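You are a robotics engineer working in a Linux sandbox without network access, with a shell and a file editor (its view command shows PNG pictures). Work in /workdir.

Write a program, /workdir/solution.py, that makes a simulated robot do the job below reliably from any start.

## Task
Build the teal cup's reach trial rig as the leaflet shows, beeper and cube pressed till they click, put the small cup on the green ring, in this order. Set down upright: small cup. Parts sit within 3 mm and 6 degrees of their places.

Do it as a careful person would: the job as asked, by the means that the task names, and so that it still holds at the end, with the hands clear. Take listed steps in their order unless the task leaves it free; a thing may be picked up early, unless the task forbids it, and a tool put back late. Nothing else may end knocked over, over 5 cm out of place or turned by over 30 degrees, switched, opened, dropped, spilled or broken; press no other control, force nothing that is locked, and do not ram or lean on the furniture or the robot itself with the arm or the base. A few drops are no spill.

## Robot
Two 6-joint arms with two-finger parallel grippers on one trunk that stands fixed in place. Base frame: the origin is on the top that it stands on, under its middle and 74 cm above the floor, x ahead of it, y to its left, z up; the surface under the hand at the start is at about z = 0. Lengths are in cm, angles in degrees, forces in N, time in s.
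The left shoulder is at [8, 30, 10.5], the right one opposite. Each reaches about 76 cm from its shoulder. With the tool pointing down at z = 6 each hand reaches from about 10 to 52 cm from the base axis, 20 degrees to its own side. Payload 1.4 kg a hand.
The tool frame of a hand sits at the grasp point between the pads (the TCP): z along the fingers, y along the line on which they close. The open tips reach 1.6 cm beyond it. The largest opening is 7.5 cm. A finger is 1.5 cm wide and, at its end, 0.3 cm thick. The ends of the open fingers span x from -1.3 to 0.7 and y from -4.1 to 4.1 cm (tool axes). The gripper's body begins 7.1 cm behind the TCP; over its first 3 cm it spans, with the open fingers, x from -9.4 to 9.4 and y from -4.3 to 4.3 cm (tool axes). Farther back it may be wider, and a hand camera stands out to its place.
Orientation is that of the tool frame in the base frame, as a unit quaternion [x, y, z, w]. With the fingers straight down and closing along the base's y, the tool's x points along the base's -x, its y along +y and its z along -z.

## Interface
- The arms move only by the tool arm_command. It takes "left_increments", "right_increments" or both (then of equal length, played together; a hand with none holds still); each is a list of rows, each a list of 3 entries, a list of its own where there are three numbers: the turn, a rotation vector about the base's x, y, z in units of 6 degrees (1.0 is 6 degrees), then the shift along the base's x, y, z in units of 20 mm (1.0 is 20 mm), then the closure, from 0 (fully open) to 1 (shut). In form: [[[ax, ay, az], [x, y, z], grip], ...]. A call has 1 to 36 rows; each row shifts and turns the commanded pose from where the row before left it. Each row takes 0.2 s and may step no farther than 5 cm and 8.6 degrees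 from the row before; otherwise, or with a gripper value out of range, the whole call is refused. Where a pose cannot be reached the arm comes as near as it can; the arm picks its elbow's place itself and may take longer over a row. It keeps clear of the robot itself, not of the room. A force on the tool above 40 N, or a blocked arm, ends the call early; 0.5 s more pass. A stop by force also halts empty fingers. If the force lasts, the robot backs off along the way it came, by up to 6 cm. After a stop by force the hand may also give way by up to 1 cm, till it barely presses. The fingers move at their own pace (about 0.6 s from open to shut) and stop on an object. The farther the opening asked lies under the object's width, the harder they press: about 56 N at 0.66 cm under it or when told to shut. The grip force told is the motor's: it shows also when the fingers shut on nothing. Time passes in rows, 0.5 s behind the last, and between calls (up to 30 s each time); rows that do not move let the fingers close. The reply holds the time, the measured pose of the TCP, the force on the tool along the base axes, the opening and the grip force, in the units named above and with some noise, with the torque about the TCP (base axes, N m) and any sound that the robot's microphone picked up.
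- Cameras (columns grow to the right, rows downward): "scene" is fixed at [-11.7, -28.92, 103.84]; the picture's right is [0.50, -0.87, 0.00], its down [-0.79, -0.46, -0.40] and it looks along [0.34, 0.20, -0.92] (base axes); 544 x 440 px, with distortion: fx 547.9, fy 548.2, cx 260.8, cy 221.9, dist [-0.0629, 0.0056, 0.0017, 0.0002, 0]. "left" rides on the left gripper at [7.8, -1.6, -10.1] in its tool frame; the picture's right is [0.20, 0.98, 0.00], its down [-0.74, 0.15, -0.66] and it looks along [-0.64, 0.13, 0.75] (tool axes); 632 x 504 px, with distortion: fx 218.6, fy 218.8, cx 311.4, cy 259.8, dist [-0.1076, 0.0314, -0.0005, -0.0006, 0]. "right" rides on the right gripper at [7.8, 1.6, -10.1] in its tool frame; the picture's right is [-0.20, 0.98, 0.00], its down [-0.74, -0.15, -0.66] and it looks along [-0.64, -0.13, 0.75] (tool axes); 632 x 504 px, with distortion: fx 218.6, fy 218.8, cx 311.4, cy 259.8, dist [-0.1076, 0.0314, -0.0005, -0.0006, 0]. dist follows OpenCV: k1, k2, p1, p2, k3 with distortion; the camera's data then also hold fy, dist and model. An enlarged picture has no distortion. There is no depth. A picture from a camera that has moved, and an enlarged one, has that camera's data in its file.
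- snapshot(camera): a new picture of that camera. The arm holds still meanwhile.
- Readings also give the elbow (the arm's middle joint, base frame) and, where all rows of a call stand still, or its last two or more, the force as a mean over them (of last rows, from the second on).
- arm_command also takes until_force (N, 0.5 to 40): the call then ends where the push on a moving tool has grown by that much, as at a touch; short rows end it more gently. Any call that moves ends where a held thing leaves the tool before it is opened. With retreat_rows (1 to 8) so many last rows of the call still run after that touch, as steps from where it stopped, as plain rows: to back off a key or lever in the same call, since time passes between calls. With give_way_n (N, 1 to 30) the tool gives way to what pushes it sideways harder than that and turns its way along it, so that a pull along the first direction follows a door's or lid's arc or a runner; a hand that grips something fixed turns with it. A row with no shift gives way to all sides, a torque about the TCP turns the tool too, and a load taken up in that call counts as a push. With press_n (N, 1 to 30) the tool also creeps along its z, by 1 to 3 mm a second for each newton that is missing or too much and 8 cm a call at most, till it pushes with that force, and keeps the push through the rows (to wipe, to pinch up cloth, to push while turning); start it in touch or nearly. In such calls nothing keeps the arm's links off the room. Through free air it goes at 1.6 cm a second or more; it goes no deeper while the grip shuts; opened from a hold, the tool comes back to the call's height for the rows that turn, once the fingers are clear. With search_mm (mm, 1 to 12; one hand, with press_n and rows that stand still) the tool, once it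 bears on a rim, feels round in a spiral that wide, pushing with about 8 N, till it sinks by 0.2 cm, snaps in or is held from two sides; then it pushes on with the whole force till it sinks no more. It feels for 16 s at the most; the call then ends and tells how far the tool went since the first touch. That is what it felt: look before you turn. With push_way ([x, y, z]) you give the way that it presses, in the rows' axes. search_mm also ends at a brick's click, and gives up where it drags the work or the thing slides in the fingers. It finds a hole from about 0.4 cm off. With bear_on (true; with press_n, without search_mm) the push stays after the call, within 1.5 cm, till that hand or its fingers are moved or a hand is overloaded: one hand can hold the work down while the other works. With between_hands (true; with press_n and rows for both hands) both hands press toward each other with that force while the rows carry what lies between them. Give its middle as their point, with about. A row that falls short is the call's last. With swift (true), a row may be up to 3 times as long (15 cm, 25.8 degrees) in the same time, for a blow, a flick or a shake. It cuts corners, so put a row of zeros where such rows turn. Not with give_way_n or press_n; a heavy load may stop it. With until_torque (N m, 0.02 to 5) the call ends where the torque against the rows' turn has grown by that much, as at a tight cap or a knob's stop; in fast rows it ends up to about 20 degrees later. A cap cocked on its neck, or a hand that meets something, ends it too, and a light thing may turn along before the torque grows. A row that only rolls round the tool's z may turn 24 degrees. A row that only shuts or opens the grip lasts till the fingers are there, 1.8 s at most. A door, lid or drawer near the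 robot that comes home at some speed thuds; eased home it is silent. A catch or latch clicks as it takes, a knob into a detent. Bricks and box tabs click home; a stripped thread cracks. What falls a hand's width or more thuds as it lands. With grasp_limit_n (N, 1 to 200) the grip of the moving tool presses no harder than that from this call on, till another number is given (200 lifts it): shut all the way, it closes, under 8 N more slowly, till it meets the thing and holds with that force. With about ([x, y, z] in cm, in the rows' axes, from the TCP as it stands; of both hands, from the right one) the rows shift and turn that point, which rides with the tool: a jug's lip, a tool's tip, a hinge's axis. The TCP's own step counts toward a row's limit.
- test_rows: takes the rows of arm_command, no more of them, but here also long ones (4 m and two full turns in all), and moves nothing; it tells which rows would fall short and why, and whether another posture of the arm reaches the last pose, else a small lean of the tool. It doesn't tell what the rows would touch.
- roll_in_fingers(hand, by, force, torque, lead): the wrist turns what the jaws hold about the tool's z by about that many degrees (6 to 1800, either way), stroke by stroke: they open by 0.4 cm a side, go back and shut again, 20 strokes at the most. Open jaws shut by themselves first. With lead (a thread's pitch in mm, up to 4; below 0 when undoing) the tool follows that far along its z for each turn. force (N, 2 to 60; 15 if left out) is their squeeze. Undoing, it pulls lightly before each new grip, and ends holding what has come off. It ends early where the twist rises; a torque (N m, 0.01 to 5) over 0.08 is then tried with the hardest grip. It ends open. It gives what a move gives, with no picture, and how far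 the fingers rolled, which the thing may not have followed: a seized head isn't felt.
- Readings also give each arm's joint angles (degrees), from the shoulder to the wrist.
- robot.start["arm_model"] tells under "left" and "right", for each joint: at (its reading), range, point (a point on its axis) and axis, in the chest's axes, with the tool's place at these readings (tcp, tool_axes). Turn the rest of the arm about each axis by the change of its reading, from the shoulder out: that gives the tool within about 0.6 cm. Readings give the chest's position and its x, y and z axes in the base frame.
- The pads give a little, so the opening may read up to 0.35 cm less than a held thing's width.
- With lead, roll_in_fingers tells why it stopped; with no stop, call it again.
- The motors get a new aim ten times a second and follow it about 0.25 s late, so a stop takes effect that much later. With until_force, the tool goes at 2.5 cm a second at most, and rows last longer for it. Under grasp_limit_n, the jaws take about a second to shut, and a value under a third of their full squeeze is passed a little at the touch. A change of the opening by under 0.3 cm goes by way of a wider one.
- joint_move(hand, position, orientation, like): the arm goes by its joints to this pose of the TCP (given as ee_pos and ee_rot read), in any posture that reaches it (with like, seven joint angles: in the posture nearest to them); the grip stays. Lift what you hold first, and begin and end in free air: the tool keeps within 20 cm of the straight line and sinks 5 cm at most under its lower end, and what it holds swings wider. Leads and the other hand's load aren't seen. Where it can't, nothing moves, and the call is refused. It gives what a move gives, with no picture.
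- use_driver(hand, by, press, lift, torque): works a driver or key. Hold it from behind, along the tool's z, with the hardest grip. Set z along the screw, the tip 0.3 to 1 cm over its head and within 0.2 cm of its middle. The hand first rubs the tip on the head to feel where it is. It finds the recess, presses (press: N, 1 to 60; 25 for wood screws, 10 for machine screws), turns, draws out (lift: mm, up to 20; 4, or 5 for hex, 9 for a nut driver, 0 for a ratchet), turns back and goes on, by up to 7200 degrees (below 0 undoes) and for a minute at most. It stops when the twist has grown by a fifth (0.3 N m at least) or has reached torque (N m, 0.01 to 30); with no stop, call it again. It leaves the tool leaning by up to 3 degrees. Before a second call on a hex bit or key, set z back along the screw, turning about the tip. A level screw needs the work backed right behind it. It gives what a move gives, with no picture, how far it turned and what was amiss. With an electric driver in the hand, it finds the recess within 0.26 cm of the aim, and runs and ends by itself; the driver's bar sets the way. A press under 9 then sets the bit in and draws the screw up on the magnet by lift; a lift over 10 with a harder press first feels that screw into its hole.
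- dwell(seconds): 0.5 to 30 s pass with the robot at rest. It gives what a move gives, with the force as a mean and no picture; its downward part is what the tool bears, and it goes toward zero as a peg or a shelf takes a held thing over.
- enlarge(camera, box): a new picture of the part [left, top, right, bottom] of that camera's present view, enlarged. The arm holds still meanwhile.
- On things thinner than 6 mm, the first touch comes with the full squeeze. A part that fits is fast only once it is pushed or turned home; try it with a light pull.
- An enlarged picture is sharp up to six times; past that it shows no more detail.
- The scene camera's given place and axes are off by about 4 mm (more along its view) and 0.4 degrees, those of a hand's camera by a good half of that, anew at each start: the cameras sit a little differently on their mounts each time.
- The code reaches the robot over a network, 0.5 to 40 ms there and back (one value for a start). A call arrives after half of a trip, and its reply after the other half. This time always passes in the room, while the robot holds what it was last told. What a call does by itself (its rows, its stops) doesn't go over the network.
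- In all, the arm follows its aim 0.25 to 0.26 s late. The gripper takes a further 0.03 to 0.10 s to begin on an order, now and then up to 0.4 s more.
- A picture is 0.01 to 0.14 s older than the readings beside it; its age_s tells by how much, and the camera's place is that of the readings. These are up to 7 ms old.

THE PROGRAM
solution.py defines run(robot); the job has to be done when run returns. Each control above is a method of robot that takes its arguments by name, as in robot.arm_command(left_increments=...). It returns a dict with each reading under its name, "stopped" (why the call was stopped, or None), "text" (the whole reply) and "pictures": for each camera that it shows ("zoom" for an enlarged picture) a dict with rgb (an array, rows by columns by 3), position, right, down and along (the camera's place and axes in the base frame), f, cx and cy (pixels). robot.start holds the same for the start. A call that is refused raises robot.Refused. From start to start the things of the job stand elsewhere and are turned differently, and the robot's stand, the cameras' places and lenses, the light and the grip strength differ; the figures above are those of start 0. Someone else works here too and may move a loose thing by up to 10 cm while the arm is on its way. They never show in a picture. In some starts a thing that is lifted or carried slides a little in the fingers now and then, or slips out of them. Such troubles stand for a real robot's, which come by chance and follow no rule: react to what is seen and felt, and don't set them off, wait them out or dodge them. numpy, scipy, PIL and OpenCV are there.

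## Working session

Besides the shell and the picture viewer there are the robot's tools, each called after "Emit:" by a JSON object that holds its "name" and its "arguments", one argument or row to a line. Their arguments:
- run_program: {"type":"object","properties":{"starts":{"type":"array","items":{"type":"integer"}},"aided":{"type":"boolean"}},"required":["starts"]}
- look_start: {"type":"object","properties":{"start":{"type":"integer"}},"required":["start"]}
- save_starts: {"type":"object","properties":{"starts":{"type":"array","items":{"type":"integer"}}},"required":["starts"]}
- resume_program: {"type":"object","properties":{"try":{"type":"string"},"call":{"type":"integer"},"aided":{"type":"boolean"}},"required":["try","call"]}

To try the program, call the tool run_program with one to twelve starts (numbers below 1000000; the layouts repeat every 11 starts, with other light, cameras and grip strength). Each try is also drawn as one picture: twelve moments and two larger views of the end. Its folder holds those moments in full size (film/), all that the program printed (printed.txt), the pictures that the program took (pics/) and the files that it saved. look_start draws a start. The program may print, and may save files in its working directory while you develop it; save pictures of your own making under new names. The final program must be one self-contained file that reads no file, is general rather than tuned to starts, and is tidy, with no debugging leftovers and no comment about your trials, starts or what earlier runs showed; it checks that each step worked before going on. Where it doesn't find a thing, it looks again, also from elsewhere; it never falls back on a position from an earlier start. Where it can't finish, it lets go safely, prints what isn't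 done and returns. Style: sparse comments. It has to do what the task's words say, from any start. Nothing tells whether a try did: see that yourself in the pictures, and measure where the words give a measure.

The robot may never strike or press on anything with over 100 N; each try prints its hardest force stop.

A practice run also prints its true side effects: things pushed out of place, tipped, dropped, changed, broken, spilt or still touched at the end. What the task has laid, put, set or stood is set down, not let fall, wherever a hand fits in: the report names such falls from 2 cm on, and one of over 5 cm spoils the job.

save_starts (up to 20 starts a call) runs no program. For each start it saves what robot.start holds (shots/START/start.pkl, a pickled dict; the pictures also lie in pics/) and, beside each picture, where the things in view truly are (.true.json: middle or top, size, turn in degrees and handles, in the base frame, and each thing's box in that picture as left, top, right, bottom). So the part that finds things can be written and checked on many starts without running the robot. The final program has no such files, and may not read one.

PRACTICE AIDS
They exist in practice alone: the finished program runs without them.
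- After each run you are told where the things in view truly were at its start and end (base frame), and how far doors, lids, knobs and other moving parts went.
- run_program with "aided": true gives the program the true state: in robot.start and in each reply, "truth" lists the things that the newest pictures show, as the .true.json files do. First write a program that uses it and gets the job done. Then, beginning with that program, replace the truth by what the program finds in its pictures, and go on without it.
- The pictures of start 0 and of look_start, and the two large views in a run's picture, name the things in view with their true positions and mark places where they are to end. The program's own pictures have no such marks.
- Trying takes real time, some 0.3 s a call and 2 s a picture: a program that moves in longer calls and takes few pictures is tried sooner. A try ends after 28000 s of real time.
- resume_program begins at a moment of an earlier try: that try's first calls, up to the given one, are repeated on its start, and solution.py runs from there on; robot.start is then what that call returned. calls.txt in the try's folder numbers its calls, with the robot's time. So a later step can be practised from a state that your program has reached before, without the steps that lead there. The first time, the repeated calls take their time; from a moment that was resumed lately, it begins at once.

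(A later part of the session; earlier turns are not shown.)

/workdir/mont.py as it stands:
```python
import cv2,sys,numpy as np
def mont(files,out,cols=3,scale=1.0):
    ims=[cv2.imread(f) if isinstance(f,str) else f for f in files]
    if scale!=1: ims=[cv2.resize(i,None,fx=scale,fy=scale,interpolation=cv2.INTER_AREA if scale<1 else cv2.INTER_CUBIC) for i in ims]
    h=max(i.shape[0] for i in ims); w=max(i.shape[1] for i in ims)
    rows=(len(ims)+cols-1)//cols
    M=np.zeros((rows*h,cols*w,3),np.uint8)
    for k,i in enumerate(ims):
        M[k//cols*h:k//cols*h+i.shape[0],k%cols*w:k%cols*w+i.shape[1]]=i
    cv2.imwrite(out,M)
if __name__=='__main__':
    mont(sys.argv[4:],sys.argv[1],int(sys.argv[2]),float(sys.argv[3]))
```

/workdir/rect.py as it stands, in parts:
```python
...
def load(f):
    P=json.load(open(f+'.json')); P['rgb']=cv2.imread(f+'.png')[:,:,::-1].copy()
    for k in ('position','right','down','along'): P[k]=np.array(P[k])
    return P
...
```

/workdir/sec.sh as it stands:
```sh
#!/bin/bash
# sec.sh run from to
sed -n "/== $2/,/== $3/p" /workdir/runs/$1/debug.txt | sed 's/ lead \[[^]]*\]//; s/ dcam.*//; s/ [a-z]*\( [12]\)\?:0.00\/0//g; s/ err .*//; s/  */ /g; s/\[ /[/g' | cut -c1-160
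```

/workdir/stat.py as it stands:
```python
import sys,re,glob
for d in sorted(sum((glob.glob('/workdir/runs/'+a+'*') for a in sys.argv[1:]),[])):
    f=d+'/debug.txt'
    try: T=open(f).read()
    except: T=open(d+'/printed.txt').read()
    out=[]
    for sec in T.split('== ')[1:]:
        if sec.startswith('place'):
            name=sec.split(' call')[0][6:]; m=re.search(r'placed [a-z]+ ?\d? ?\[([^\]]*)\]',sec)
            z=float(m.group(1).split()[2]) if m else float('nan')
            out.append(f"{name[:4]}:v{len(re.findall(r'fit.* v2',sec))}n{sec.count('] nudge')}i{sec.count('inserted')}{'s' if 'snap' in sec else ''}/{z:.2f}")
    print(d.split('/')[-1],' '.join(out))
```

Emit:
{"name": "run_program", "arguments": {
  "starts": [9,10,12,16,25,31,35,41],
  "aided": true
}}

```text
start 9: the program ran to its end; ended at 360 s after 233 calls; force stops 0; side effects: none; picture: runs/014_start9/film.png
truly, at the start (base frame, cm): trial base middle [24.5, -39.9, 1.8], turned -84.0 degrees; slotted post middle [17.6, -1.1, 6.3], turned -91.0 degrees; slotted post middle [17.6, -7.6, 6.3], turned -91.0 degrees; orange screen middle [24.0, -9.6, 4.6], turned -91.0 degrees; top rail middle [10.6, -8.5, 2.3], turned -91.0 degrees; marker cube middle [17.5, -13.1, 2.6], turned -91.0 degrees; blue beeper middle [17.4, -19.6, 2.0], turned -91.0 degrees; small cup middle [26.8, -61.4, 4.1], turned -115.0 degrees; green ring top [22.4, -44.1, 1.4], turned -84.0 degrees; foam windscreen middle [42.0, -31.7, 3.7], turned -26.0 degrees; microphone middle [47.5, -34.4, 2.8], turned -26.0 degrees; microphone mute button middle [50.6, -36.0, 4.3], slid to -0.0 (shut 0.0, open 0.2); cereal bowl middle [52.0, 27.0, 3.4], turned -90.0 degrees; blue wooden block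 middle [28.0, 20.0, 2.0], turned -93.0 degrees; green wooden block middle [22.0, 30.0, 2.0], turned -59.0 degrees; yellow corn tub middle [23.0, 42.0, 2.8], turned -60.0 degrees
truly, at the end (base frame, cm): trial base middle [24.5, -39.9, 1.8], turned -84.0 degrees; slotted post middle [29.2, -31.4, 6.9], turned -84.0 degrees; slotted post middle [30.8, -47.3, 6.9], turned -84.0 degrees; orange screen middle [30.0, -39.3, 7.4], turned 96.0 degrees; top rail middle [30.1, -39.3, 12.9], turned -84.0 degrees; marker cube middle [30.1, -39.3, 15.0], turned 96.0 degrees; blue beeper middle [21.9, -34.1, 2.6], turned -145.0 degrees; small cup middle [22.4, -44.1, 5.5], turned -76.0 degrees; green ring top [22.4, -44.1, 1.4], turned -84.0 degrees; cereal bowl middle [52.0, 27.0, 3.4], turned -90.0 degrees; blue wooden block middle [28.0, 20.0, 2.0], turned -93.0 degrees; green wooden block middle [22.0, 30.0, 2.0], turned -59.0 degrees; red tomato tub middle [38.3, -58.9, 4.1], turned -36.0 degrees; yellow corn tub middle [23.0, 42.0, 2.8], turned -60.0 degrees; foam windscreen middle [42.0, -31.7, 3.7], turned -26.0 degrees; yellow wooden block middle [33.0, 9.0, 2.0], turned -76.0 degrees
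truly, parts that move: microphone mute button slides from 0 (shut) to 2 (open) mm: -0 at the start, -0 to -0 on the way, -0 at the end
OK

start 10: the program ran to its end; ended at 117 s after 25 calls; force stops 0; side effects: none; picture: runs/014_start10/film.png
truly, at the start (base frame, cm): trial base middle [23.5, -16.5, 1.8], turned -90.0 degrees; slotted post middle [26.5, 19.6, 6.3], turned -86.0 degrees; slotted post middle [27.1, 13.1, 6.3], turned -86.0 degrees; orange screen middle [33.7, 11.6, 4.6], turned -86.0 degrees; top rail middle [20.2, 11.6, 2.3], turned -86.0 degrees; marker cube middle [27.5, 7.6, 2.6], turned -86.0 degrees; blue beeper middle [28.0, 1.2, 2.0], turned -86.0 degrees; small cup middle [20.2, -44.0, 4.1], turned -144.0 degrees; green ring top [21.0, -20.5, 1.4], turned -90.0 degrees; yellow wooden block middle [33.0, 29.0, 2.0], turned -76.0 degrees; red tomato tub middle [38.0, -38.6, 4.1], turned -19.0 degrees; blue wooden block middle [28.0, 40.0, 2.0], turned -93.0 degrees; trial rig leaflet middle [53.4, 16.8, 13.3], turned -90.0 degrees; red wooden block middle [23.0, 32.0, 2.0], turned -110.0 degrees; microphone middle [47.5, -14.4, 2.8], turned -26.0 degrees; foam windscreen middle [42.0, -11.7, 3.7], turned -26.0 degrees
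truly, at the end (base frame, cm): trial base middle [23.5, -16.5, 1.8], turned -90.0 degrees; slotted post middle [26.5, 19.6, 6.3], turned -86.0 degrees; slotted post middle [27.1, 13.1, 6.3], turned -86.0 degrees; orange screen middle [33.7, 11.6, 4.6], turned -86.0 degrees; top rail middle [20.2, 11.6, 2.3], turned -86.0 degrees; marker cube middle [27.5, 7.6, 2.6], turned -86.0 degrees; blue beeper middle [28.0, 1.2, 2.0], turned -86.0 degrees; small cup middle [20.2, -44.0, 4.1], turned -144.0 degrees; blue wooden block middle [28.0, 40.0, 2.0], turned -93.0 degrees; green wooden block middle [22.0, 50.0, 2.0], turned -59.0 degrees; plywood parts board middle [26.7, 11.1, 1.2], turned -86.0 degrees; yellow corn tub middle [23.0, 62.0, 2.8], turned -60.0 degrees; cereal bowl middle [52.0, 47.0, 3.4], turned -90.0 degrees; yellow wooden block middle [33.0, 29.0, 2.0], turned -76.0 degrees; red wooden block middle [23.0, 32.0, 2.0], turned -110.0 degrees; foam windscreen middle [42.0, -11.7, 3.7], turned -26.0 degrees
Trouble('not found: cup')

start 12: the program ran to its end; ended at 367 s after 233 calls; force stops 0; side effects: none; picture: runs/014_start12/film.png
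truly, at the start (base frame, cm): trial base middle [23.2, -21.1, 1.8], turned -74.0 degrees; slotted post middle [29.8, 17.3, 6.3], turned -86.0 degrees; slotted post middle [30.2, 10.8, 6.3], turned -86.0 degrees; orange screen middle [36.9, 9.3, 4.6], turned -86.0 degrees; top rail middle [23.3, 9.3, 2.3], turned -86.0 degrees; marker cube middle [30.6, 5.3, 2.6], turned -86.0 degrees; blue beeper middle [31.1, -1.2, 2.0], turned -86.0 degrees; small cup middle [20.4, -47.5, 4.1], turned -128.0 degrees; green ring top [21.9, -25.7, 1.4], turned -74.0 degrees; yellow wooden block middle [33.0, 29.0, 2.0], turned -76.0 degrees; red tomato tub middle [43.0, -43.1, 4.1], turned -16.0 degrees; blue wooden block middle [28.0, 40.0, 2.0], turned -93.0 degrees; trial rig leaflet middle [53.0, 16.5, 13.3], turned -90.0 degrees; microphone mute button middle [50.6, -16.0, 4.3], slid to -0.0 (shut 0.0, open 0.2); microphone middle [47.5, -14.4, 2.8], turned -26.0 degrees; red wooden block middle [23.0, 32.0, 2.0], turned -110.0 degrees
truly, at the end (base frame, cm): trial base middle [23.2, -21.1, 1.8], turned -74.0 degrees; slotted post middle [26.4, -11.9, 6.9], turned -74.0 degrees; slotted post middle [30.7, -27.4, 6.9], turned -74.0 degrees; orange screen middle [28.5, -19.7, 7.4], turned -74.0 degrees; top rail middle [28.5, -19.6, 12.9], turned -74.0 degrees; marker cube middle [28.5, -19.6, 15.0], turned -74.0 degrees; blue beeper middle [19.7, -15.9, 2.6], turned -89.0 degrees; small cup middle [21.9, -25.6, 5.5], turned -60.0 degrees; green ring top [21.9, -25.7, 1.4], turned -74.0 degrees; blue wooden block middle [28.0, 40.0, 2.0], turned -93.0 degrees; green wooden block middle [22.0, 50.0, 2.0], turned -59.0 degrees; cereal bowl middle [52.0, 47.0, 3.4], turned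 -90.0 degrees; yellow wooden block middle [33.0, 29.0, 2.0], turned -76.0 degrees; red wooden block middle [23.0, 32.0, 2.0], turned -110.0 degrees; foam windscreen middle [42.0, -11.7, 3.7], turned -26.0 degrees; red tomato tub middle [43.0, -43.1, 4.1], turned -16.0 degrees
truly, parts that move: microphone mute button slides from 0 (shut) to 2 (open) mm: -0 at the start, -0 to -0 on the way, -0 at the end
OK

start 16: the program ran to its end; ended at 424 s after 291 calls; force stops 0; side effects: none; picture: runs/014_start16/film.png
truly, at the start (base frame, cm): trial base middle [21.8, -34.9, 1.8], turned -94.0 degrees; slotted post middle [20.3, 7.8, 6.3], turned -98.0 degrees; slotted post middle [19.4, 1.4, 6.3], turned -98.0 degrees; orange screen middle [25.5, -1.6, 4.6], turned -98.0 degrees; top rail middle [12.3, 1.4, 2.3], turned -98.0 degrees; marker cube middle [18.6, -4.1, 2.6], turned -98.0 degrees; blue beeper middle [17.6, -10.5, 2.0], turned -98.0 degrees; small cup middle [25.4, -57.1, 4.1], turned -130.0 degrees; green ring top [19.0, -38.7, 1.4], turned -94.0 degrees; foam windscreen middle [42.0, -21.7, 3.7], turned -26.0 degrees; microphone middle [47.5, -24.4, 2.8], turned -26.0 degrees; microphone mute button middle [50.6, -26.0, 4.3], slid to -0.0 (shut 0.0, open 0.2); blue wooden block middle [28.0, 30.0, 2.0], turned -93.0 degrees; yellow wooden block middle [33.0, 19.0, 2.0], turned -76.0 degrees; cereal bowl middle [52.0, 37.0, 3.4], turned -90.0 degrees; red wooden block middle [23.0, 22.0, 2.0], turned -110.0 degrees
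truly, at the end (base frame, cm): trial base middle [21.8, -34.9, 1.8], turned -94.0 degrees; slotted post middle [27.9, -27.3, 6.9], turned -94.0 degrees; slotted post middle [26.6, -43.3, 6.9], turned 176.0 degrees; orange screen middle [27.2, -35.3, 7.4], turned 85.0 degrees; top rail middle [27.2, -35.3, 12.9], turned -94.0 degrees; marker cube middle [27.2, -35.3, 15.0], turned 86.0 degrees; blue beeper middle [20.3, -28.7, 2.6], turned -144.0 degrees; small cup middle [18.9, -38.6, 5.5], turned -111.0 degrees; green ring top [19.0, -38.7, 1.4], turned -94.0 degrees; yellow corn tub middle [23.0, 52.0, 2.8], turned -60.0 degrees; green wooden block middle [22.0, 40.0, 2.0], turned -59.0 degrees; blue wooden block middle [28.0, 30.0, 2.0], turned -93.0 degrees; cereal bowl middle [52.0, 37.0, 3.4], turned -90.0 degrees; grey tray middle [47.0, 63.0, 1.8], turned 0.0 degrees; foam windscreen middle [42.0, -21.7, 3.7], turned -26.0 degrees; red wooden block middle [23.0, 22.0, 2.0], turned -110.0 degrees
truly, parts that move: microphone mute button slides from 0 (shut) to 2 (open) mm: -0 at the start, -0 to -0 on the way, -0 at the end
OK

start 25: the program ran to its end; ended at 109 s after 25 calls; force stops 0; side effects: none; picture: runs/014_start25/film.png
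truly, at the start (base frame, cm): trial base middle [22.6, -44.6, 1.8], turned -107.0 degrees; slotted post middle [21.5, -2.6, 6.3], turned -90.0 degrees; slotted post middle [21.5, -9.1, 6.3], turned -90.0 degrees; orange screen middle [27.9, -11.1, 4.6], turned -90.0 degrees; top rail middle [14.4, -10.1, 2.3], turned -90.0 degrees; marker cube middle [21.4, -14.6, 2.6], turned -90.0 degrees; blue beeper middle [21.4, -21.1, 2.0], turned -90.0 degrees; small cup middle [25.6, -67.4, 4.1], turned -95.0 degrees; foam windscreen middle [42.0, -31.7, 3.7], turned -26.0 degrees; microphone middle [47.5, -34.4, 2.8], turned -26.0 degrees; microphone mute button middle [50.6, -36.0, 4.3], slid to -0.0 (shut 0.0, open 0.2); cereal bowl middle [52.0, 27.0, 3.4], turned -90.0 degrees; blue wooden block middle [28.0, 20.0, 2.0], turned -93.0 degrees; green wooden block middle [22.0, 30.0, 2.0], turned -59.0 degrees; yellow corn tub middle [23.0, 42.0, 2.8], turned -60.0 degrees; yellow wooden block middle [33.0, 9.0, 2.0], turned -76.0 degrees
truly, at the end (base frame, cm): trial base middle [22.6, -44.6, 1.8], turned -107.0 degrees; slotted post middle [21.5, -2.6, 6.3], turned -90.0 degrees; slotted post middle [21.5, -9.1, 6.3], turned -90.0 degrees; orange screen middle [27.9, -11.1, 4.6], turned -90.0 degrees; top rail middle [14.4, -10.1, 2.3], turned -90.0 degrees; marker cube middle [21.4, -14.6, 2.6], turned -90.0 degrees; blue beeper middle [21.4, -21.1, 2.0], turned -90.0 degrees; small cup middle [25.6, -67.4, 4.1], turned -95.0 degrees; red wooden block middle [23.0, 12.0, 2.0], turned -110.0 degrees; yellow corn tub middle [23.0, 42.0, 2.8], turned -60.0 degrees; grey tray middle [47.0, 53.0, 1.8], turned 0.0 degrees; blue wooden block middle [28.0, 20.0,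 2.0], turned -93.0 degrees; yellow wooden block middle [33.0, 9.0, 2.0], turned -76.0 degrees; green wooden block middle [22.0, 30.0, 2.0], turned -59.0 degrees; plywood parts board middle [20.9, -11.1, 1.2], turned -90.0 degrees; cereal bowl middle [52.0, 27.0, 3.4], turned -90.0 degrees
truly, parts that move: microphone mute button slides from 0 (shut) to 2 (open) mm: -0 at the start, -0 to -0 on the way, -0 at the end
Trouble('not found: cup')

start 31: the program ran to its end; ended at 660 s after 461 calls; force stops 0; side effects: none; picture: runs/014_start31/film.png
truly, at the start (base frame, cm): trial base middle [24.5, -39.9, 1.8], turned -84.0 degrees; slotted post middle [17.6, -1.1, 6.3], turned -91.0 degrees; slotted post middle [17.6, -7.6, 6.3], turned -91.0 degrees; orange screen middle [24.0, -9.6, 4.6], turned -91.0 degrees; top rail middle [10.6, -8.5, 2.3], turned -91.0 degrees; marker cube middle [17.5, -13.1, 2.6], turned -91.0 degrees; blue beeper middle [17.4, -19.6, 2.0], turned -91.0 degrees; small cup middle [26.8, -61.4, 4.1], turned -115.0 degrees; green ring top [22.4, -44.1, 1.4], turned -84.0 degrees; foam windscreen middle [42.0, -31.7, 3.7], turned -26.0 degrees; microphone middle [47.5, -34.4, 2.8], turned -26.0 degrees; microphone mute button middle [50.6, -36.0, 4.3], slid to -0.0 (shut 0.0, open 0.2); cereal bowl middle [52.0, 27.0, 3.4], turned -90.0 degrees; blue wooden block middle [28.0, 20.0, 2.0], turned -93.0 degrees; green wooden block middle [22.0, 30.0, 2.0], turned -59.0 degrees; yellow corn tub middle [23.0, 42.0, 2.8], turned -60.0 degrees
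truly, at the end (base frame, cm): trial base middle [24.8, -39.9, 1.8], turned -84.0 degrees; slotted post middle [29.4, -31.3, 6.9], turned -84.0 degrees; slotted post middle [31.1, -47.2, 6.9], turned -84.0 degrees; orange screen middle [30.2, -39.2, 7.4], turned 96.0 degrees; top rail middle [38.2, -39.3, 3.9], turned -39.0 degrees; marker cube middle [38.2, -39.3, 1.8], turned 141.0 degrees; blue beeper middle [22.2, -34.1, 2.6], turned -145.0 degrees; small cup middle [22.6, -44.1, 5.5], turned -78.0 degrees; cereal bowl middle [52.0, 27.0, 3.4], turned -90.0 degrees; blue wooden block middle [28.0, 20.0, 2.0], turned -93.0 degrees; green wooden block middle [22.0, 30.0, 2.0], turned -59.0 degrees; red tomato tub middle [38.3, -58.9, 4.1], turned -36.0 degrees; yellow corn tub middle [23.0, 42.0, 2.8], turned -60.0 degrees; foam windscreen middle [42.0, -31.7, 3.7], turned -26.0 degrees; yellow wooden block middle [33.0, 9.0, 2.0], turned -76.0 degrees; red wooden block middle [23.0, 12.0, 2.0], turned -110.0 degrees
truly, parts that move: microphone mute button slides from 0 (shut) to 2 (open) mm: -0 at the start, -0 to -0 on the way, -0 at the end
OK !! the screen did not go into its place; trying again
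   !! SLID cup [-0.42  0.04 -0.15 -0.65 -1.89  0.33]
   !! SLID cup [-0.35 -0.01  0.12 -0.17 -4.64  0.08]
   !! SLID cup [-0.07 -0.02  0.22  0.32 -3.51 -0.08]
   !! MOVED 430 marker cube [ 32.2 -38.7  15.3] -> [ 32.8 -38.7  15.3] 96.0 25
   !! MOVED 436 top rail [ 31.9 -38.8  13.3] -> [ 38.2 -39.3   3.9] -39.0 180
   !! MOVED 436 marker cube [ 32.8 -38.7  15.2] -> [ 38.2 -39.3   1.8] 141.0 180

start 35: the program ran to its end; ended at 430 s after 266 calls; force stops 0; side effects: none; picture: runs/014_start35/film.png
truly, at the start (base frame, cm): trial base middle [23.6, -18.4, 1.8], turned -75.0 degrees; slotted post middle [29.6, 17.6, 6.3], turned -95.0 degrees; slotted post middle [29.0, 11.2, 6.3], turned -95.0 degrees; orange screen middle [35.3, 8.6, 4.6], turned -95.0 degrees; top rail middle [22.0, 10.7, 2.3], turned -95.0 degrees; marker cube middle [28.6, 5.7, 2.6], turned -95.0 degrees; blue beeper middle [28.0, -0.8, 2.0], turned -95.0 degrees; small cup middle [27.7, -41.5, 4.1], turned -96.0 degrees; yellow wooden block middle [33.0, 29.0, 2.0], turned -76.0 degrees; blue wooden block middle [28.0, 40.0, 2.0], turned -93.0 degrees; trial rig leaflet middle [53.0, 16.5, 13.3], turned -90.0 degrees; microphone mute button middle [50.6, -16.0, 4.3], slid to -0.0 (shut 0.0, open 0.2); microphone middle [47.5, -14.4, 2.8], turned -26.0 degrees; red wooden block middle [23.0, 32.0, 2.0], turned -110.0 degrees; foam windscreen middle [42.0, -11.7, 3.7], turned -26.0 degrees; red tomato tub middle [38.7, -47.6, 4.1], turned 22.0 degrees
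truly, at the end (base frame, cm): trial base middle [23.6, -18.4, 1.8], turned -75.0 degrees; slotted post middle [26.8, -9.2, 6.9], turned -75.0 degrees; slotted post middle [30.9, -24.7, 6.9], turned -75.0 degrees; orange screen middle [28.9, -17.0, 7.4], turned -75.0 degrees; top rail middle [28.9, -16.9, 12.9], turned -75.0 degrees; marker cube middle [28.9, -16.9, 15.0], turned -75.0 degrees; blue beeper middle [20.1, -13.1, 2.6], turned -88.0 degrees; small cup middle [22.3, -22.9, 5.5], turned -50.0 degrees; green ring top [22.2, -22.9, 1.4], turned -75.0 degrees; blue wooden block middle [28.0, 40.0, 2.0], turned -93.0 degrees; green wooden block middle [22.0, 50.0, 2.0], turned -59.0 degrees; yellow corn tub middle [23.0, 62.0, 2.8], turned -60.0 degrees; cereal bowl middle [52.0, 47.0, 3.4], turned -90.0 degrees; yellow wooden block middle [33.0, 29.0, 2.0], turned -76.0 degrees; red wooden block middle [23.0, 32.0, 2.0], turned -110.0 degrees; foam windscreen middle [42.0, -11.7, 3.7], turned -26.0 degrees
truly, parts that move: microphone mute button slides from 0 (shut) to 2 (open) mm: -0 at the start, -0 to -0 on the way, -0 at the end
OK

start 41: the program ran to its end; ended at 496 s after 336 calls; force stops 1, the hardest at 42 N; side effects: trial cube is still touched; picture: runs/014_start41/film.png
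truly, at the start (base frame, cm): trial base middle [23.4, -36.0, 1.8], turned -92.0 degrees; slotted post middle [22.3, 5.3, 6.3], turned -102.0 degrees; slotted post middle [21.0, -1.1, 6.3], turned -102.0 degrees; orange screen middle [27.0, -4.4, 4.6], turned -102.0 degrees; top rail middle [14.0, -0.7, 2.3], turned -102.0 degrees; marker cube middle [19.9, -6.5, 2.6], turned -102.0 degrees; blue beeper middle [18.6, -12.8, 2.0], turned -102.0 degrees; small cup middle [23.9, -56.7, 4.1], turned -82.0 degrees; green ring top [20.8, -39.9, 1.4], turned -92.0 degrees; foam windscreen middle [42.0, -21.7, 3.7], turned -26.0 degrees; microphone middle [47.5, -24.4, 2.8], turned -26.0 degrees; microphone mute button middle [50.6, -26.0, 4.3], slid to -0.0 (shut 0.0, open 0.2); blue wooden block middle [28.0, 30.0, 2.0], turned -93.0 degrees; yellow wooden block middle [33.0, 19.0, 2.0], turned -76.0 degrees; cereal bowl middle [52.0, 37.0, 3.4], turned -90.0 degrees; red wooden block middle [23.0, 22.0, 2.0], turned -110.0 degrees
truly, at the end (base frame, cm): trial base middle [23.5, -35.9, 1.8], turned -92.0 degrees; slotted post middle [29.2, -28.1, 6.9], turned -92.0 degrees; slotted post middle [28.8, -44.1, 6.9], turned -92.0 degrees; orange screen middle [29.0, -36.0, 7.4], turned 88.0 degrees; top rail middle [29.2, -36.2, 17.5], turned -1.0 degrees; marker cube middle [28.6, -36.1, 19.5], turned 179.0 degrees; blue beeper middle [21.6, -29.9, 2.6], turned -148.0 degrees; small cup middle [23.9, -56.7, 4.1], turned -82.0 degrees; green ring top [20.9, -39.9, 1.4], turned -92.0 degrees; yellow corn tub middle [23.0, 52.0, 2.8], turned -60.0 degrees; green wooden block middle [22.0, 40.0, 2.0], turned -59.0 degrees; blue wooden block middle [28.0, 30.0, 2.0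], turned -93.0 degrees; grey tray middle [47.0, 63.0, 1.8], turned 0.0 degrees; cereal bowl middle [52.0, 37.0, 3.4], turned -90.0 degrees; foam windscreen middle [42.0, -21.7, 3.7], turned -26.0 degrees; red tomato tub middle [42.3, -52.6, 4.1], turned -32.0 degrees
truly, parts that move: microphone mute button slides from 0 (shut) to 2 (open) mm: -0 at the start, -0 to -0 on the way, -0 at the end
Trouble('the cube could not be put in its place') !! the cube is not seen in the hand; trying again
!! the cube is not seen in the hand; trying again
   !! MOVED 170 top rail [ 28.8 -36.2  12.9] -> [ 29.3 -36.4  15.5] -91.0 6
   !! SLID cube [ 0.62  0.05  0.4   0.42 -0.26  0.07]
   !! SLID cube [-0.02 -0.    0.76  0.03 -0.27 -0.25]
   !! 185 arm_command stopped in row 2 (right hand): the force on the tool passed its limit at 42 N (the readings are fr!! the arm was stopped: stopped in row 2 (right hand): the force on the tool passed its limit at 42 N (the readings are    !! MOVED 186 top rail [ 29.  -36.3  13.9] -> [ 30.  -36.5  15.9] -91.0 6
```

```bash
cd /workdir; python3 stat.py 014; grep -h 'fit.*cup' runs/014_start10/debug.txt runs/014_start25/debug.txt | cut -c1-60 | head -20; ./sec.sh 014_start41 'place cube' 'zzz' | sed 's/base:[^ ]* //; s/post [12]:[^ ]* //g; s/beeper:[^ ]* //' | head -34
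```

```text
014_start10 
014_start12 beep:v2n3i1s/0.01 post:v3n8i1/-0.01 post:v3n7i1/-0.01 scre:v3n8i1/-0.00 rail:v3n4i1/0.02 cube:v2n9i1s/0.01 cup:v3n3i1/0.00
014_start16 beep:v2n6i1s/0.01 post:v3n3i1/-0.01 post:v3n5i1/-0.01 scre:v3n4i1/0.01 rail:v3n2i1/0.01 cube:v2n5i1s/0.00 cup:v17n28i8/0.00
014_start25 
014_start31 beep:v2n5i1s/0.01 post:v3n3i1/-0.01 post:v3n2i1/-0.00 scre:v9n40i8/nan scre:v5n21i3/0.00 rail:v3n3i1/0.02 cube:v2n4i1s/0.00 cup:v13n69i6/0.00
014_start35 beep:v2n3i1s/0.01 post:v3n3i1/-0.00 post:v3n6i1/-0.01 scre:v3n7i1/0.00 rail:v4n11i2/0.01 cube:v2n2i1s/-0.00 cup:v8n19i4/0.00
014_start41 beep:v2n4i1s/0.01 post:v4n10i2/-0.01 post:v3n3i1/-0.01 scre:v3n2i1/0.00 rail:v3n3i1/0.01 cube:v0n0i0/nan cube:v0n0i0s/nan cube:v2n9i0/nan cube:v13n46i8/nan
014_start9 beep:v2n2i1s/0.00 post:v3n2i1/-0.01 post:v3n5i1/-0.00 scre:v3n7i1/0.00 rail:v3n2i1/0.02 cube:v2n5i1s/0.01 cup:v7n21i2/0.00
  fit10 [5] v1 cup:0.00/26 dcam [0. 0. 0.] [0. 0. 0.]
  fit15 [13] v1 cup:0.00/55 dcam [0. 0. 0.] [0. 0. 0.]
  fit16 [13] v1 cup:0.00/78 dcam [-0.01  0.   -0.  ] [ 0. -0
  fit17 [13] v1 cup:0.00/60 dcam [0. 0. 0.] [0. 0. 0.]
  fit18 [13] v1 cup:0.00/75 dcam [0.02 0.01 0.  ] [-0.    0.
  fit23 [21] v1 cup:0.00/78 dcam [0.01 0.01 0.  ] [-0.   -0.
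  fit24 [21] v1 cup:0.00/85 dcam [0. 0. 0.] [0. 0. 0.]
  fit25 [21] v1 cup:0.00/93 dcam [ 0.11 -0.05 -0.  ] [ 0.01 
  fit26 [21] v1 cup:0.01/116 dcam [-0.03 -0.01 -0.  ] [ 0. -
  fit27 [21] v1 cup:0.01/75 dcam [0.05 0.03 0.  ] [-0.    0.
  fit4 [3] v1 cup:0.00/41 dcam [0. 0. 0.] [0. 0. 0.]
  fit6 [5] v1 cup:0.02/16 dcam [ 0.05 -0.   -0.  ] [ 0.01 -0
  fit7 [5] v1 cup:0.03/23 dcam [-0.04  0.06 -0.01] [ 0.02 -0
  fit8 [5] v1 cup:0.02/41 dcam [ 0.01  0.   -0.  ] [ 0.   -0
  fit9 [5] v1 cup:0.15/24 dcam [ 0.02 -0.04  0.01] [-0.01  0
  fit10 [5] v1 cup:0.00/45 dcam [0. 0. 0.] [0. 0. 0.]
  fit14 [11] v1 cup:0.04/47 dcam [ 0.06  0.16 -0.  ] [-0.01 
  fit15 [11] v1 cup:0.11/85 dcam [ 0.35 -0.17  0.01] [0.01 0
  fit16 [11] v1 cup:0.00/5 dcam [0. 0. 0.] [0. 0. 0.]
  fit17 [11] v1 cup:0.00/58 dcam [ 0.    0.02 -0.  ] [-0.   
== place cube call 164 t=265.4 cpu=91
 [165] travel at [28.73 -35.03 19.22] F [-1.1 -0.5 8.5] w 3.44 rel [-0.09 -0.06 3.81] tilt [-3.93 0.25] yaw -0.0
 fit66 [166] v1 cube:0.26/60 rail:0.56/30
 fit67 [166] v1 cube:0.20/63 rail:0.57/31
!! the cube is not seen in the hand; trying again
 [167] straight at [28.71 -35.15 21.91] F [0.9 0.9 -0.6] w 3.44 rel [0.06 0.15 6.53] tilt [-9.83 0.87] yaw 0.3
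== place cube call 167 t=277.0 cpu=95
 !! 168 arm_command None ['heard: snap']
 [168] travel at [28.82 -35.29 18.14] F [-0.1 -0.2 1.7] w 3.44 rel [0.14 -0.08 2.72] tilt [-1.31 -0.21] yaw -0.1
 fit68 [169] v1 cube:0.25/59 rail:0.64/38
 fit69 [169] v1 cube:0.32/57 rail:0.64/38
!! the cube is not seen in the hand; trying again
 !! MOVED 170 top rail [28.8 -36.2 12.9] -> [29.3 -36.4 15.5] -91.0 6
 [170] straight at [28.67 -35.5 20.73] F [1.4 0.1 -0.5] w 3.44 rel [0.38 -0.01 5.33] tilt [-7.25 0.08] yaw 0.1
== place cube call 170 t=281.3 cpu=97
 [171] travel at [28.79 -35.4 19.09] F [-1.8 -1. 11. ] w 3.44 rel [0.3 -0.04 3.67] tilt [-3.14 0.9 ] yaw 0.0
 fit70 [172] v1 cube:0.26/63 rail:0.33/26
 fit71 [172] v1 cube:0.36/67 rail:0.35/25
 !! SLID cube [0.62 0.05 0.4 0.42 -0.26 0.07]
 grip [1.03 0.05 2.63] d [0.62 0.05 0.4 0.42 -0.26 0.07] rel [-0.02 -0.11 3.22] tilt [-2.46 1.42] yaw -0.4
 fit72 [173] v2 cube:0.28/200 rail:0.27/58
 [174] straight at [28.73 -35.64 19.09] F [-1.4 0.4 17.2] w 3.44 rel [0.1 -0.1 3.12] tilt [-2.29 1.04] yaw -0.2
 [175] nudge at [28.77 -35.6 18.93] F [-0.9 0. 21. ] w 3.44 rel [0.06 -0.06 2.97] tilt [-2.17 0.99] yaw -0.2
 [176] nudge at [28.79 -35.57 18.74] F [-2.1 0.8 23.6] w 3.44 rel [0.03 -0.06 2.77] tilt [-1.85 0.94] yaw -0.1
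 [177] nudge at [28.84 -35.57 18.68] F [-2.4 0.9 27.5] w 3.44 rel [0.01 -0.02 2.72] tilt [-1.72 0.73] yaw -0.0
 fit73 [178] v1 cube:0.30/61 rail:0.36/24
 fit74 [178] v1 cube:0.46/60 rail:0.42/21
 !! SLID cube [-0.02 -0. 0.76 0.03 -0.27 -0.25]
 grip [1.01 0.05 3.39] d [-0.02 -0. 0.76 0.03 -0.27 -0.25] rel [0.33 0.02 2.02] tilt [-1.82 1.17] yaw 0.3
 fit75 [179] v2 cube:0.40/211 rail:0.24/49
 grip [0.98 0.06 3.38] d [-0.03 0.02 -0.01 0.08 -0.13 0.04] rel [0.29 -0.03 2.22] tilt [-1.99 1.48] yaw 0.3
 [180] nudge at [29. -35.56 18.89] F [-3.1 0.7 27.3] w 3.44 rel [0.26 0.04 2.21] tilt [-1.7 1.17] yaw 0.2
 [181] nudge at [29.05 -35.53 18.86] F [-3.4 0.8 29.6] w 3.44 rel [0.21 0.06 2.18] tilt [-1.34 0.99] yaw 0.2
 [182] nudge at [29.07 -35.49 18.84] F [-3.7 -1.4 31.5] w 3.44 rel [0.17 0.08 2.16] tilt [-1.3 0.89] yaw 0.2
```

```bash
cd /workdir; ./sec.sh 014_start41 'pick cube' 'place cube' | sed 's/base:[^ ]* //; s/post [12]:[^ ]* //g; s/beeper:[^ ]* //'; python3 - <<'E'
import pickle,numpy as np
LOG,st=pickle.load(open('runs/014_start41/log.pkl','rb')); n=0
for e in LOG:
    if e[0] in('state','world'): continue
    n+=1
    if 160<=n<=171: print(n,e[0],e[2].get('right_ee_pos'),e[2].get('right_grip_width'),e[2].get('right_grip_force'),[(t['centre'],t['tilt']) for t in e[2].get('truth',[]) if t['name']=='marker cube'])
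E
python3 mont.py tmp/m.png 2 1 runs/014_start41/fit065.jpg runs/014_start41/fit066.jpg
```

```text
== pick cube call 155 t=251.2 cpu=87
 grasp yaw 82 lean 15
 [156] travel at [18.25 -6.24 7.69] F [0.2 -0.3 1.1] w 5.81 
 fit63 [157] v1 board:0.57/61 cube:0.91/87
 fit64 [158] v2 board:0.44/90 cube:0.63/388
 [159] straight at [18.36 -6.29 6.5 ] F [-1.2 0.4 0.7] w 5.81 
 [160] straight at [18.12 -6.34 3.1 ] F [0.5 -0.6 0.3] w 5.81 
 fit65 [161] v1 board:0.66/75 cube:0.59/117
 [162] nudge at [18.27 -6.28 3.08] F [-0.5 -1.6 1.1] w 5.81 
 [163] jaws at [18.27 -6.28 3.08] F [0.2 -0.5 0.4] w 3.55 
 [164] straight at [18.26 -6.3 5.88] F [0. 0.8 -1.6] w 3.44 
== place cube call 164 t=265.4 cpu=91
160 arm_command [19.47, -6.51, 3.66] 5.81 0.0 [([19.8, -6.5, 2.6], 0)]
161 snapshot None None None [([19.8, -6.5, 2.6], 0)]
162 arm_command [19.66, -6.49, 3.57] 5.81 0.0 [([19.8, -6.5, 2.6], 0)]
163 arm_command [19.65, -6.48, 3.57] 3.55 59.1 [([19.6, -6.4, 2.6], 0)]
164 arm_command [19.67, -6.57, 6.35] 3.44 58.9 [([19.5, -6.6, 2.7], 0)]
165 arm_command [28.67, -35.93, 19.44] 3.44 59.2 [([28.8, -35.9, 16.1], 4)]
166 snapshot None None None [([28.8, -35.9, 16.1], 4)]
167 arm_command [28.77, -36.02, 22.1] 3.44 59.3 [([29.3, -36.1, 18.8], 9)]
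168 arm_command [28.84, -36.18, 18.37] 3.44 59.3 [([28.8, -36.2, 15.0], 1)]
169 snapshot None None None [([28.8, -36.2, 15.0], 1)]
170 arm_command [28.69, -36.38, 20.93] 3.44 58.8 [([29.0, -36.4, 17.6], 6)]
171 arm_command [28.81, -36.3, 19.32] 3.44 59.3 [([28.9, -36.4, 16.0], 2)]
```

View /workdir/tmp/m.png

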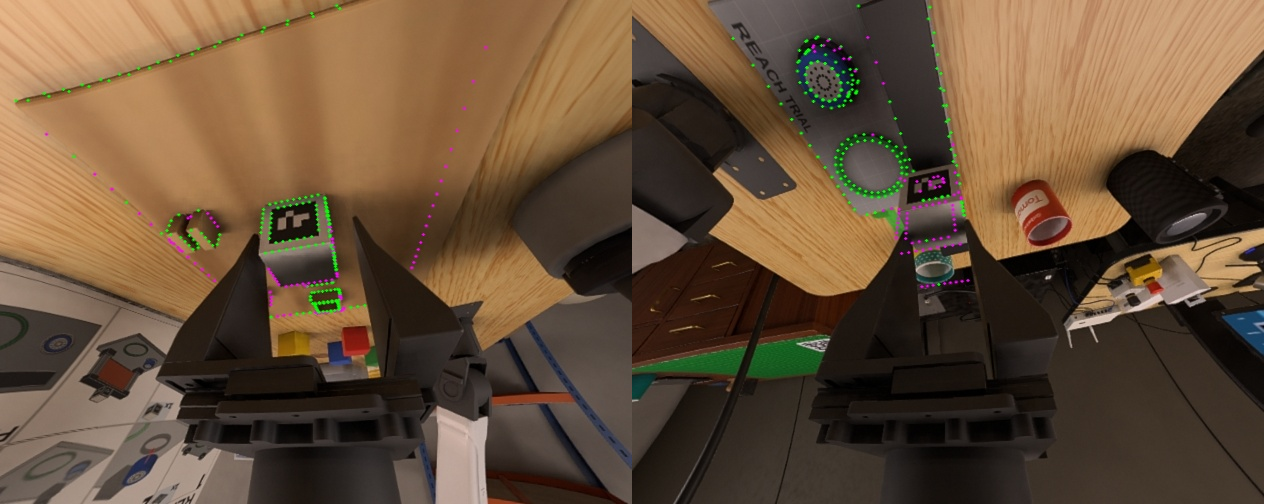

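```bash
cd /workdir; cat > sec.sh <<'E'
#!/bin/bash
# sec.sh run from to
sed -n "/== $2/,/== $3/p" /workdir/runs/$1/debug.txt | grep -v '^     grip.*XX' | sed 's/ lead \[[^]]*\]//; s/ dcam.*//; s/ [a-z]*\( [12]\)\?:[0-9.]*\/[0-9]\b//g; s/ err .*//; s/  */ /g; s/\[ /[/g; s/ at \[[^]]*\]//; s/grip \[[^]]*\] d \[[^]]*\]/ ->/; s/beeper:[^ ]* //; s/ w [0-9.]* / /' | cut -c1-130
E
./sec.sh 014_start31 'place screen' 'pick rail' | head -42;  python3 - <<'E'
import pickle,numpy as np
LOG,st=pickle.load(open('runs/014_start31/log.pkl','rb')); n=0
for e in LOG:
    if e[0] in('state','world'): continue
    n+=1
    if 100<=n<=125 and e[0]=='arm_command': print(n,[(t['centre'],t['tilt'],t['yaw']) for t in e[2].get('truth',[]) if t['name']in('orange screen','slotted post')])
E
```

```text
== place screen call 93 t=154.2 cpu=57
 [94] travel F [0.6 0.5 -0.4] rel [-0.22 -0.01 10.48] tilt [-0.17 -0.23] yaw 0.2
 fit37 [95] v1 base:0.91/137 post 1:0.68/32 post 2:0.89/53 screen:0.74/42
  -> rel [-0.35 0.11 10.49] tilt [-0.71 0.29] yaw 0.4
 fit38 [96] v2 base:0.89/351 post 1:0.61/73 post 2:0.84/141 screen:0.77/126
  -> rel [-0.33 0.13 10.43] tilt [-0.64 0.67] yaw 0.5
 [97] straight F [-0.6 -0.7 -0.9] rel [0.01 0.1 9.18] tilt [-0.28 0.08] yaw -0.1
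 [98] nudge F [0.2 0.2 0.5] rel [0.03 0.03 9.16] tilt [-0.1 0.12] yaw 0.2
 fit39 [99] v1 base:0.92/148 post 1:0.72/31 post 2:0.91/53 screen:0.76/42
  -> rel [0.05 0.06 9.18] tilt [-0.12 0.09] yaw 0.1
 fit40 [100] v2 base:0.88/365 post 1:0.62/73 post 2:0.82/144 screen:0.77/126
  -> rel [0.06 0.06 9.15] tilt [-0.1 0.3] yaw 0.1
 [101] nudge F [0.6 0.9 1.3] rel [0.06 0.07 9.13] tilt [-0.15 0.15] yaw -0.1
 [102] nudge F [0.2 0.3 -0.3] rel [-0.02 -0.06 8.99] tilt [0.17 -0.04] yaw 0.1
 [103] nudge F [0.1 0.7 -0.6] rel [0. -0.04 9. ] tilt [0.14 0.07] yaw 0.1
 [104] nudge F [0.2 -0.3 -0.3] rel [0.04 0.04 8.08] tilt [0.26 -0.01] yaw -0.1
 [105] straight F [1.3 -0.5 0.6] rel [0.09 0.11 5.34] tilt [0.06 0.06] yaw -0.0
 [106] straight F [1.3 0. 1. ] rel [0.12 0.14 2.7 ] tilt [0.06 0.05] yaw -0.1
 [107] straight F [0.9 0. 8.9] rel [0.07 0.16 0.68] tilt [-0.23 -0.08] yaw -0.0
 [108] push F [0.1 0.5 2.4] rel [0.03 0.12 0.67] tilt [-0.23 -0.47] yaw -0.2
 [109] push F [0.5 -0.5 5.8] rel [-0.03 0.1 0.62] tilt [-0.22 -0.85] yaw -0.3
 inserted False
 [110] straight F [-1.3 -0.1 -2.1] rel [-0.02 0.07 9.14] tilt [-0.15 -0.9 ] yaw -0.3
 [111] straight F [0.3 -0.6 -0.4] rel [0.14 0.09 9.1 ] tilt [-0.37 -0.02] yaw -0.1
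 [112] nudge F [-0.8 -0.1 -0.3] rel [-0. 0.03 9.1 ] tilt [-0.11 -0.09] yaw 0.1
 fit41 [113] v1 base:0.92/149 post 1:0.69/32 post 2:0.87/54 screen:0.78/42
  -> rel [0.06 -0.01 9.11] tilt [0.01 -0.14] yaw -0.3
 fit42 [114] v2 base:0.89/371 post 1:0.60/71 post 2:0.81/153 screen:0.78/126
  -> rel [0.08 -0.01 9.09] tilt [0. -0.05] yaw -0.4
 [115] nudge F [-0.5 -0.4 0. ] rel [0.03 0.04 9.1 ] tilt [-0.03 -0.11] yaw -0.2
 [116] nudge F [-0.5 -0.5 -1.5] rel [0.07 0.01 9.09] tilt [-0.01 -0.08] yaw -0.3
 [117] nudge F [0.1 0.6 -1.6] rel [0.04 0. 9.09] tilt [-0.01 -0.23] yaw -0.2
 [118] nudge F [1.1 0. 0.2] rel [0.02 0.05 8.2 ] tilt [0.26 -0.41] yaw -0.0
 [119] straight F [1.1 -0.7 1.3] rel [-0. 0.1 5.45] tilt [-0.21 -0.22] yaw 0.2
 [120] straight F [-0.3 -0.5 0.4] rel [-0.02 0.19 2.71] tilt [-0.14 -0.06] yaw 0.2
 [121] straight F [-0.1 0.1 8.1] rel [0.03 0.19 0.66] tilt [-0.13 -0.15] yaw 0.2
 [122] push F [-0.7 1. 4. ] rel [-0.03 0.21 0.67] tilt [-0.13 -0.23] yaw 0.3
 [123] push F [-0.3 -0.8 8. ] rel [-0.06 0.19 0.64] tilt [0. -0.36] yaw 0.3
 inserted False
 [124] straight F [-1.7 -0.4 -0.7] rel [0.01 0.08 9.13] tilt [0.06 -0.29] yaw 0.3
 [125] straight F [1. -1.1 -0.2] rel [0.02 -0.02 9.15] tilt [-0.03 -0.04] yaw 0.3
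 fit43 [126] v1 base:0.91/150 post 1:0.74/34 post 2:0.92/52 screen:0.78/42
101 [([29.1, -31.4, 6.9], 0, -84.0), ([30.8, -47.3, 6.9], 0, -84.0), ([30.0, -39.4, 16.0], 2, 96.0)]
102 [([29.1, -31.4, 6.9], 1, -84.0), ([30.7, -47.3, 6.9], 0, -84.0), ([29.8, -39.4, 15.8], 2, 96.0)]
103 [([29.1, -31.4, 6.9], 1, -84.0), ([30.7, -47.3, 6.9], 0, -84.0), ([29.8, -39.4, 15.8], 2, 96.0)]
104 [([29.1, -31.4, 6.9], 0, -84.0), ([30.8, -47.3, 6.9], 0, -84.0), ([29.9, -39.4, 14.9], 2, 96.0)]
105 [([29.1, -31.4, 6.9], 0, -84.0), ([30.8, -47.4, 6.9], 1, -84.0), ([30.0, -39.5, 12.2], 2, 96.0)]
106 [([29.1, -31.4, 6.9], 0, -84.0), ([30.8, -47.4, 6.9], 2, -84.0), ([30.0, -39.5, 9.5], 2, 96.0)]
107 [([29.1, -31.4, 6.9], 0, -85.0), ([30.8, -47.5, 6.9], 2, -84.0), ([30.0, -39.4, 7.6], 2, 96.0)]
108 [([29.1, -31.4, 6.9], 0, -85.0), ([30.8, -47.4, 6.9], 1, -84.0), ([30.0, -39.4, 7.5], 1, 96.0)]
109 [([29.1, -31.4, 6.9], 0, -85.0), ([30.8, -47.3, 6.9], 0, -84.0), ([29.9, -39.4, 7.5], 1, 96.0)]
110 [([29.1, -31.4, 6.9], 0, -85.0), ([30.8, -47.3, 6.9], 0, -84.0), ([29.9, -39.4, 16.0], 1, 96.0)]
111 [([29.1, -31.4, 6.9], 0, -85.0), ([30.8, -47.3, 6.9], 0, -84.0), ([29.9, -39.6, 15.9], 1, 96.0)]
112 [([29.1, -31.4, 6.9], 1, -85.0), ([30.8, -47.3, 6.9], 0, -84.0), ([29.9, -39.5, 15.9], 1, 96.0)]
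115 [([29.1, -31.4, 6.9], 0, -85.0), ([30.8, -47.3, 6.9], 0, -84.0), ([29.9, -39.5, 15.9], 1, 96.0)]
116 [([29.1, -31.4, 6.9], 0, -85.0), ([30.8, -47.3, 6.9], 0, -84.0), ([29.9, -39.5, 15.9], 1, 96.0)]
117 [([29.1, -31.4, 6.9], 1, -85.0), ([30.8, -47.3, 6.9], 0, -84.0), ([29.9, -39.4, 15.9], 1, 96.0)]
118 [([29.1, -31.4, 6.9], 1, -84.0), ([30.8, -47.3, 6.9], 0, -84.0), ([29.9, -39.4, 15.0], 1, 96.0)]
119 [([29.1, -31.4, 6.9], 1, -84.0), ([30.8, -47.3, 6.9], 0, -84.0), ([29.9, -39.4, 12.3], 1, 96.0)]
120 [([29.1, -31.4, 6.9], 0, -84.0), ([30.8, -47.3, 6.9], 0, -84.0), ([30.0, -39.4, 9.5], 1, 97.0)]
121 [([29.1, -31.4, 6.9], 0, -85.0), ([30.9, -47.3, 6.9], 1, -84.0), ([30.0, -39.4, 7.5], 1, 97.0)]
122 [([29.1, -31.4, 6.9], 0, -85.0), ([30.9, -47.3, 6.9], 1, -84.0), ([30.0, -39.4, 7.5], 1, 97.0)]
123 [([29.1, -31.4, 6.9], 0, -85.0), ([30.9, -47.3, 6.9], 1, -84.0), ([30.0, -39.3, 7.5], 1, 97.0)]
124 [([29.1, -31.4, 6.9], 0, -84.0), ([30.8, -47.3, 6.9], 0, -84.0), ([30.0, -39.3, 16.0], 1, 97.0)]
125 [([29.1, -31.4, 6.9], 1, -84.0), ([30.8, -47.3, 6.9], 0, -84.0), ([29.9, -39.4, 16.0], 1, 97.0)]
```

```bash
cd /workdir; ./sec.sh 014_start31 'pick screen' 'place screen'; python3 mont.py tmp/m.png 2 0.9 runs/014_start31/fit035.jpg runs/014_start31/fit036.jpg runs/014_start31/fit039.jpg runs/014_start31/fit040.jpg
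```

```text
== pick screen call 84 t=139.4 cpu=53
 grasp yaw 90 lean 25
 [85] travel F [1.1 -0.7 0.3] 
 fit34 [86] v1 board:0.77/59 cube:0.69/72 screen:0.72/58 rail:0.66/40
 fit35 [87] v2 board:0.68/160 cube:0.74/210 screen:0.71/157 rail:0.59/81
 [88] straight F [0.3 0.5 0.8] 
 [89] straight F [0.2 0.3 0.1] 
 fit36 [90] v1 board:0.75/76 screen:0.71/66
 [91] nudge F [-0.5 0.4 1.1] 
 [92] jaws F [-0.6 0.3 2.5] 
 [93] straight F [0. -0.3 -0.7] 
== place screen call 93 t=154.2 cpu=57
```

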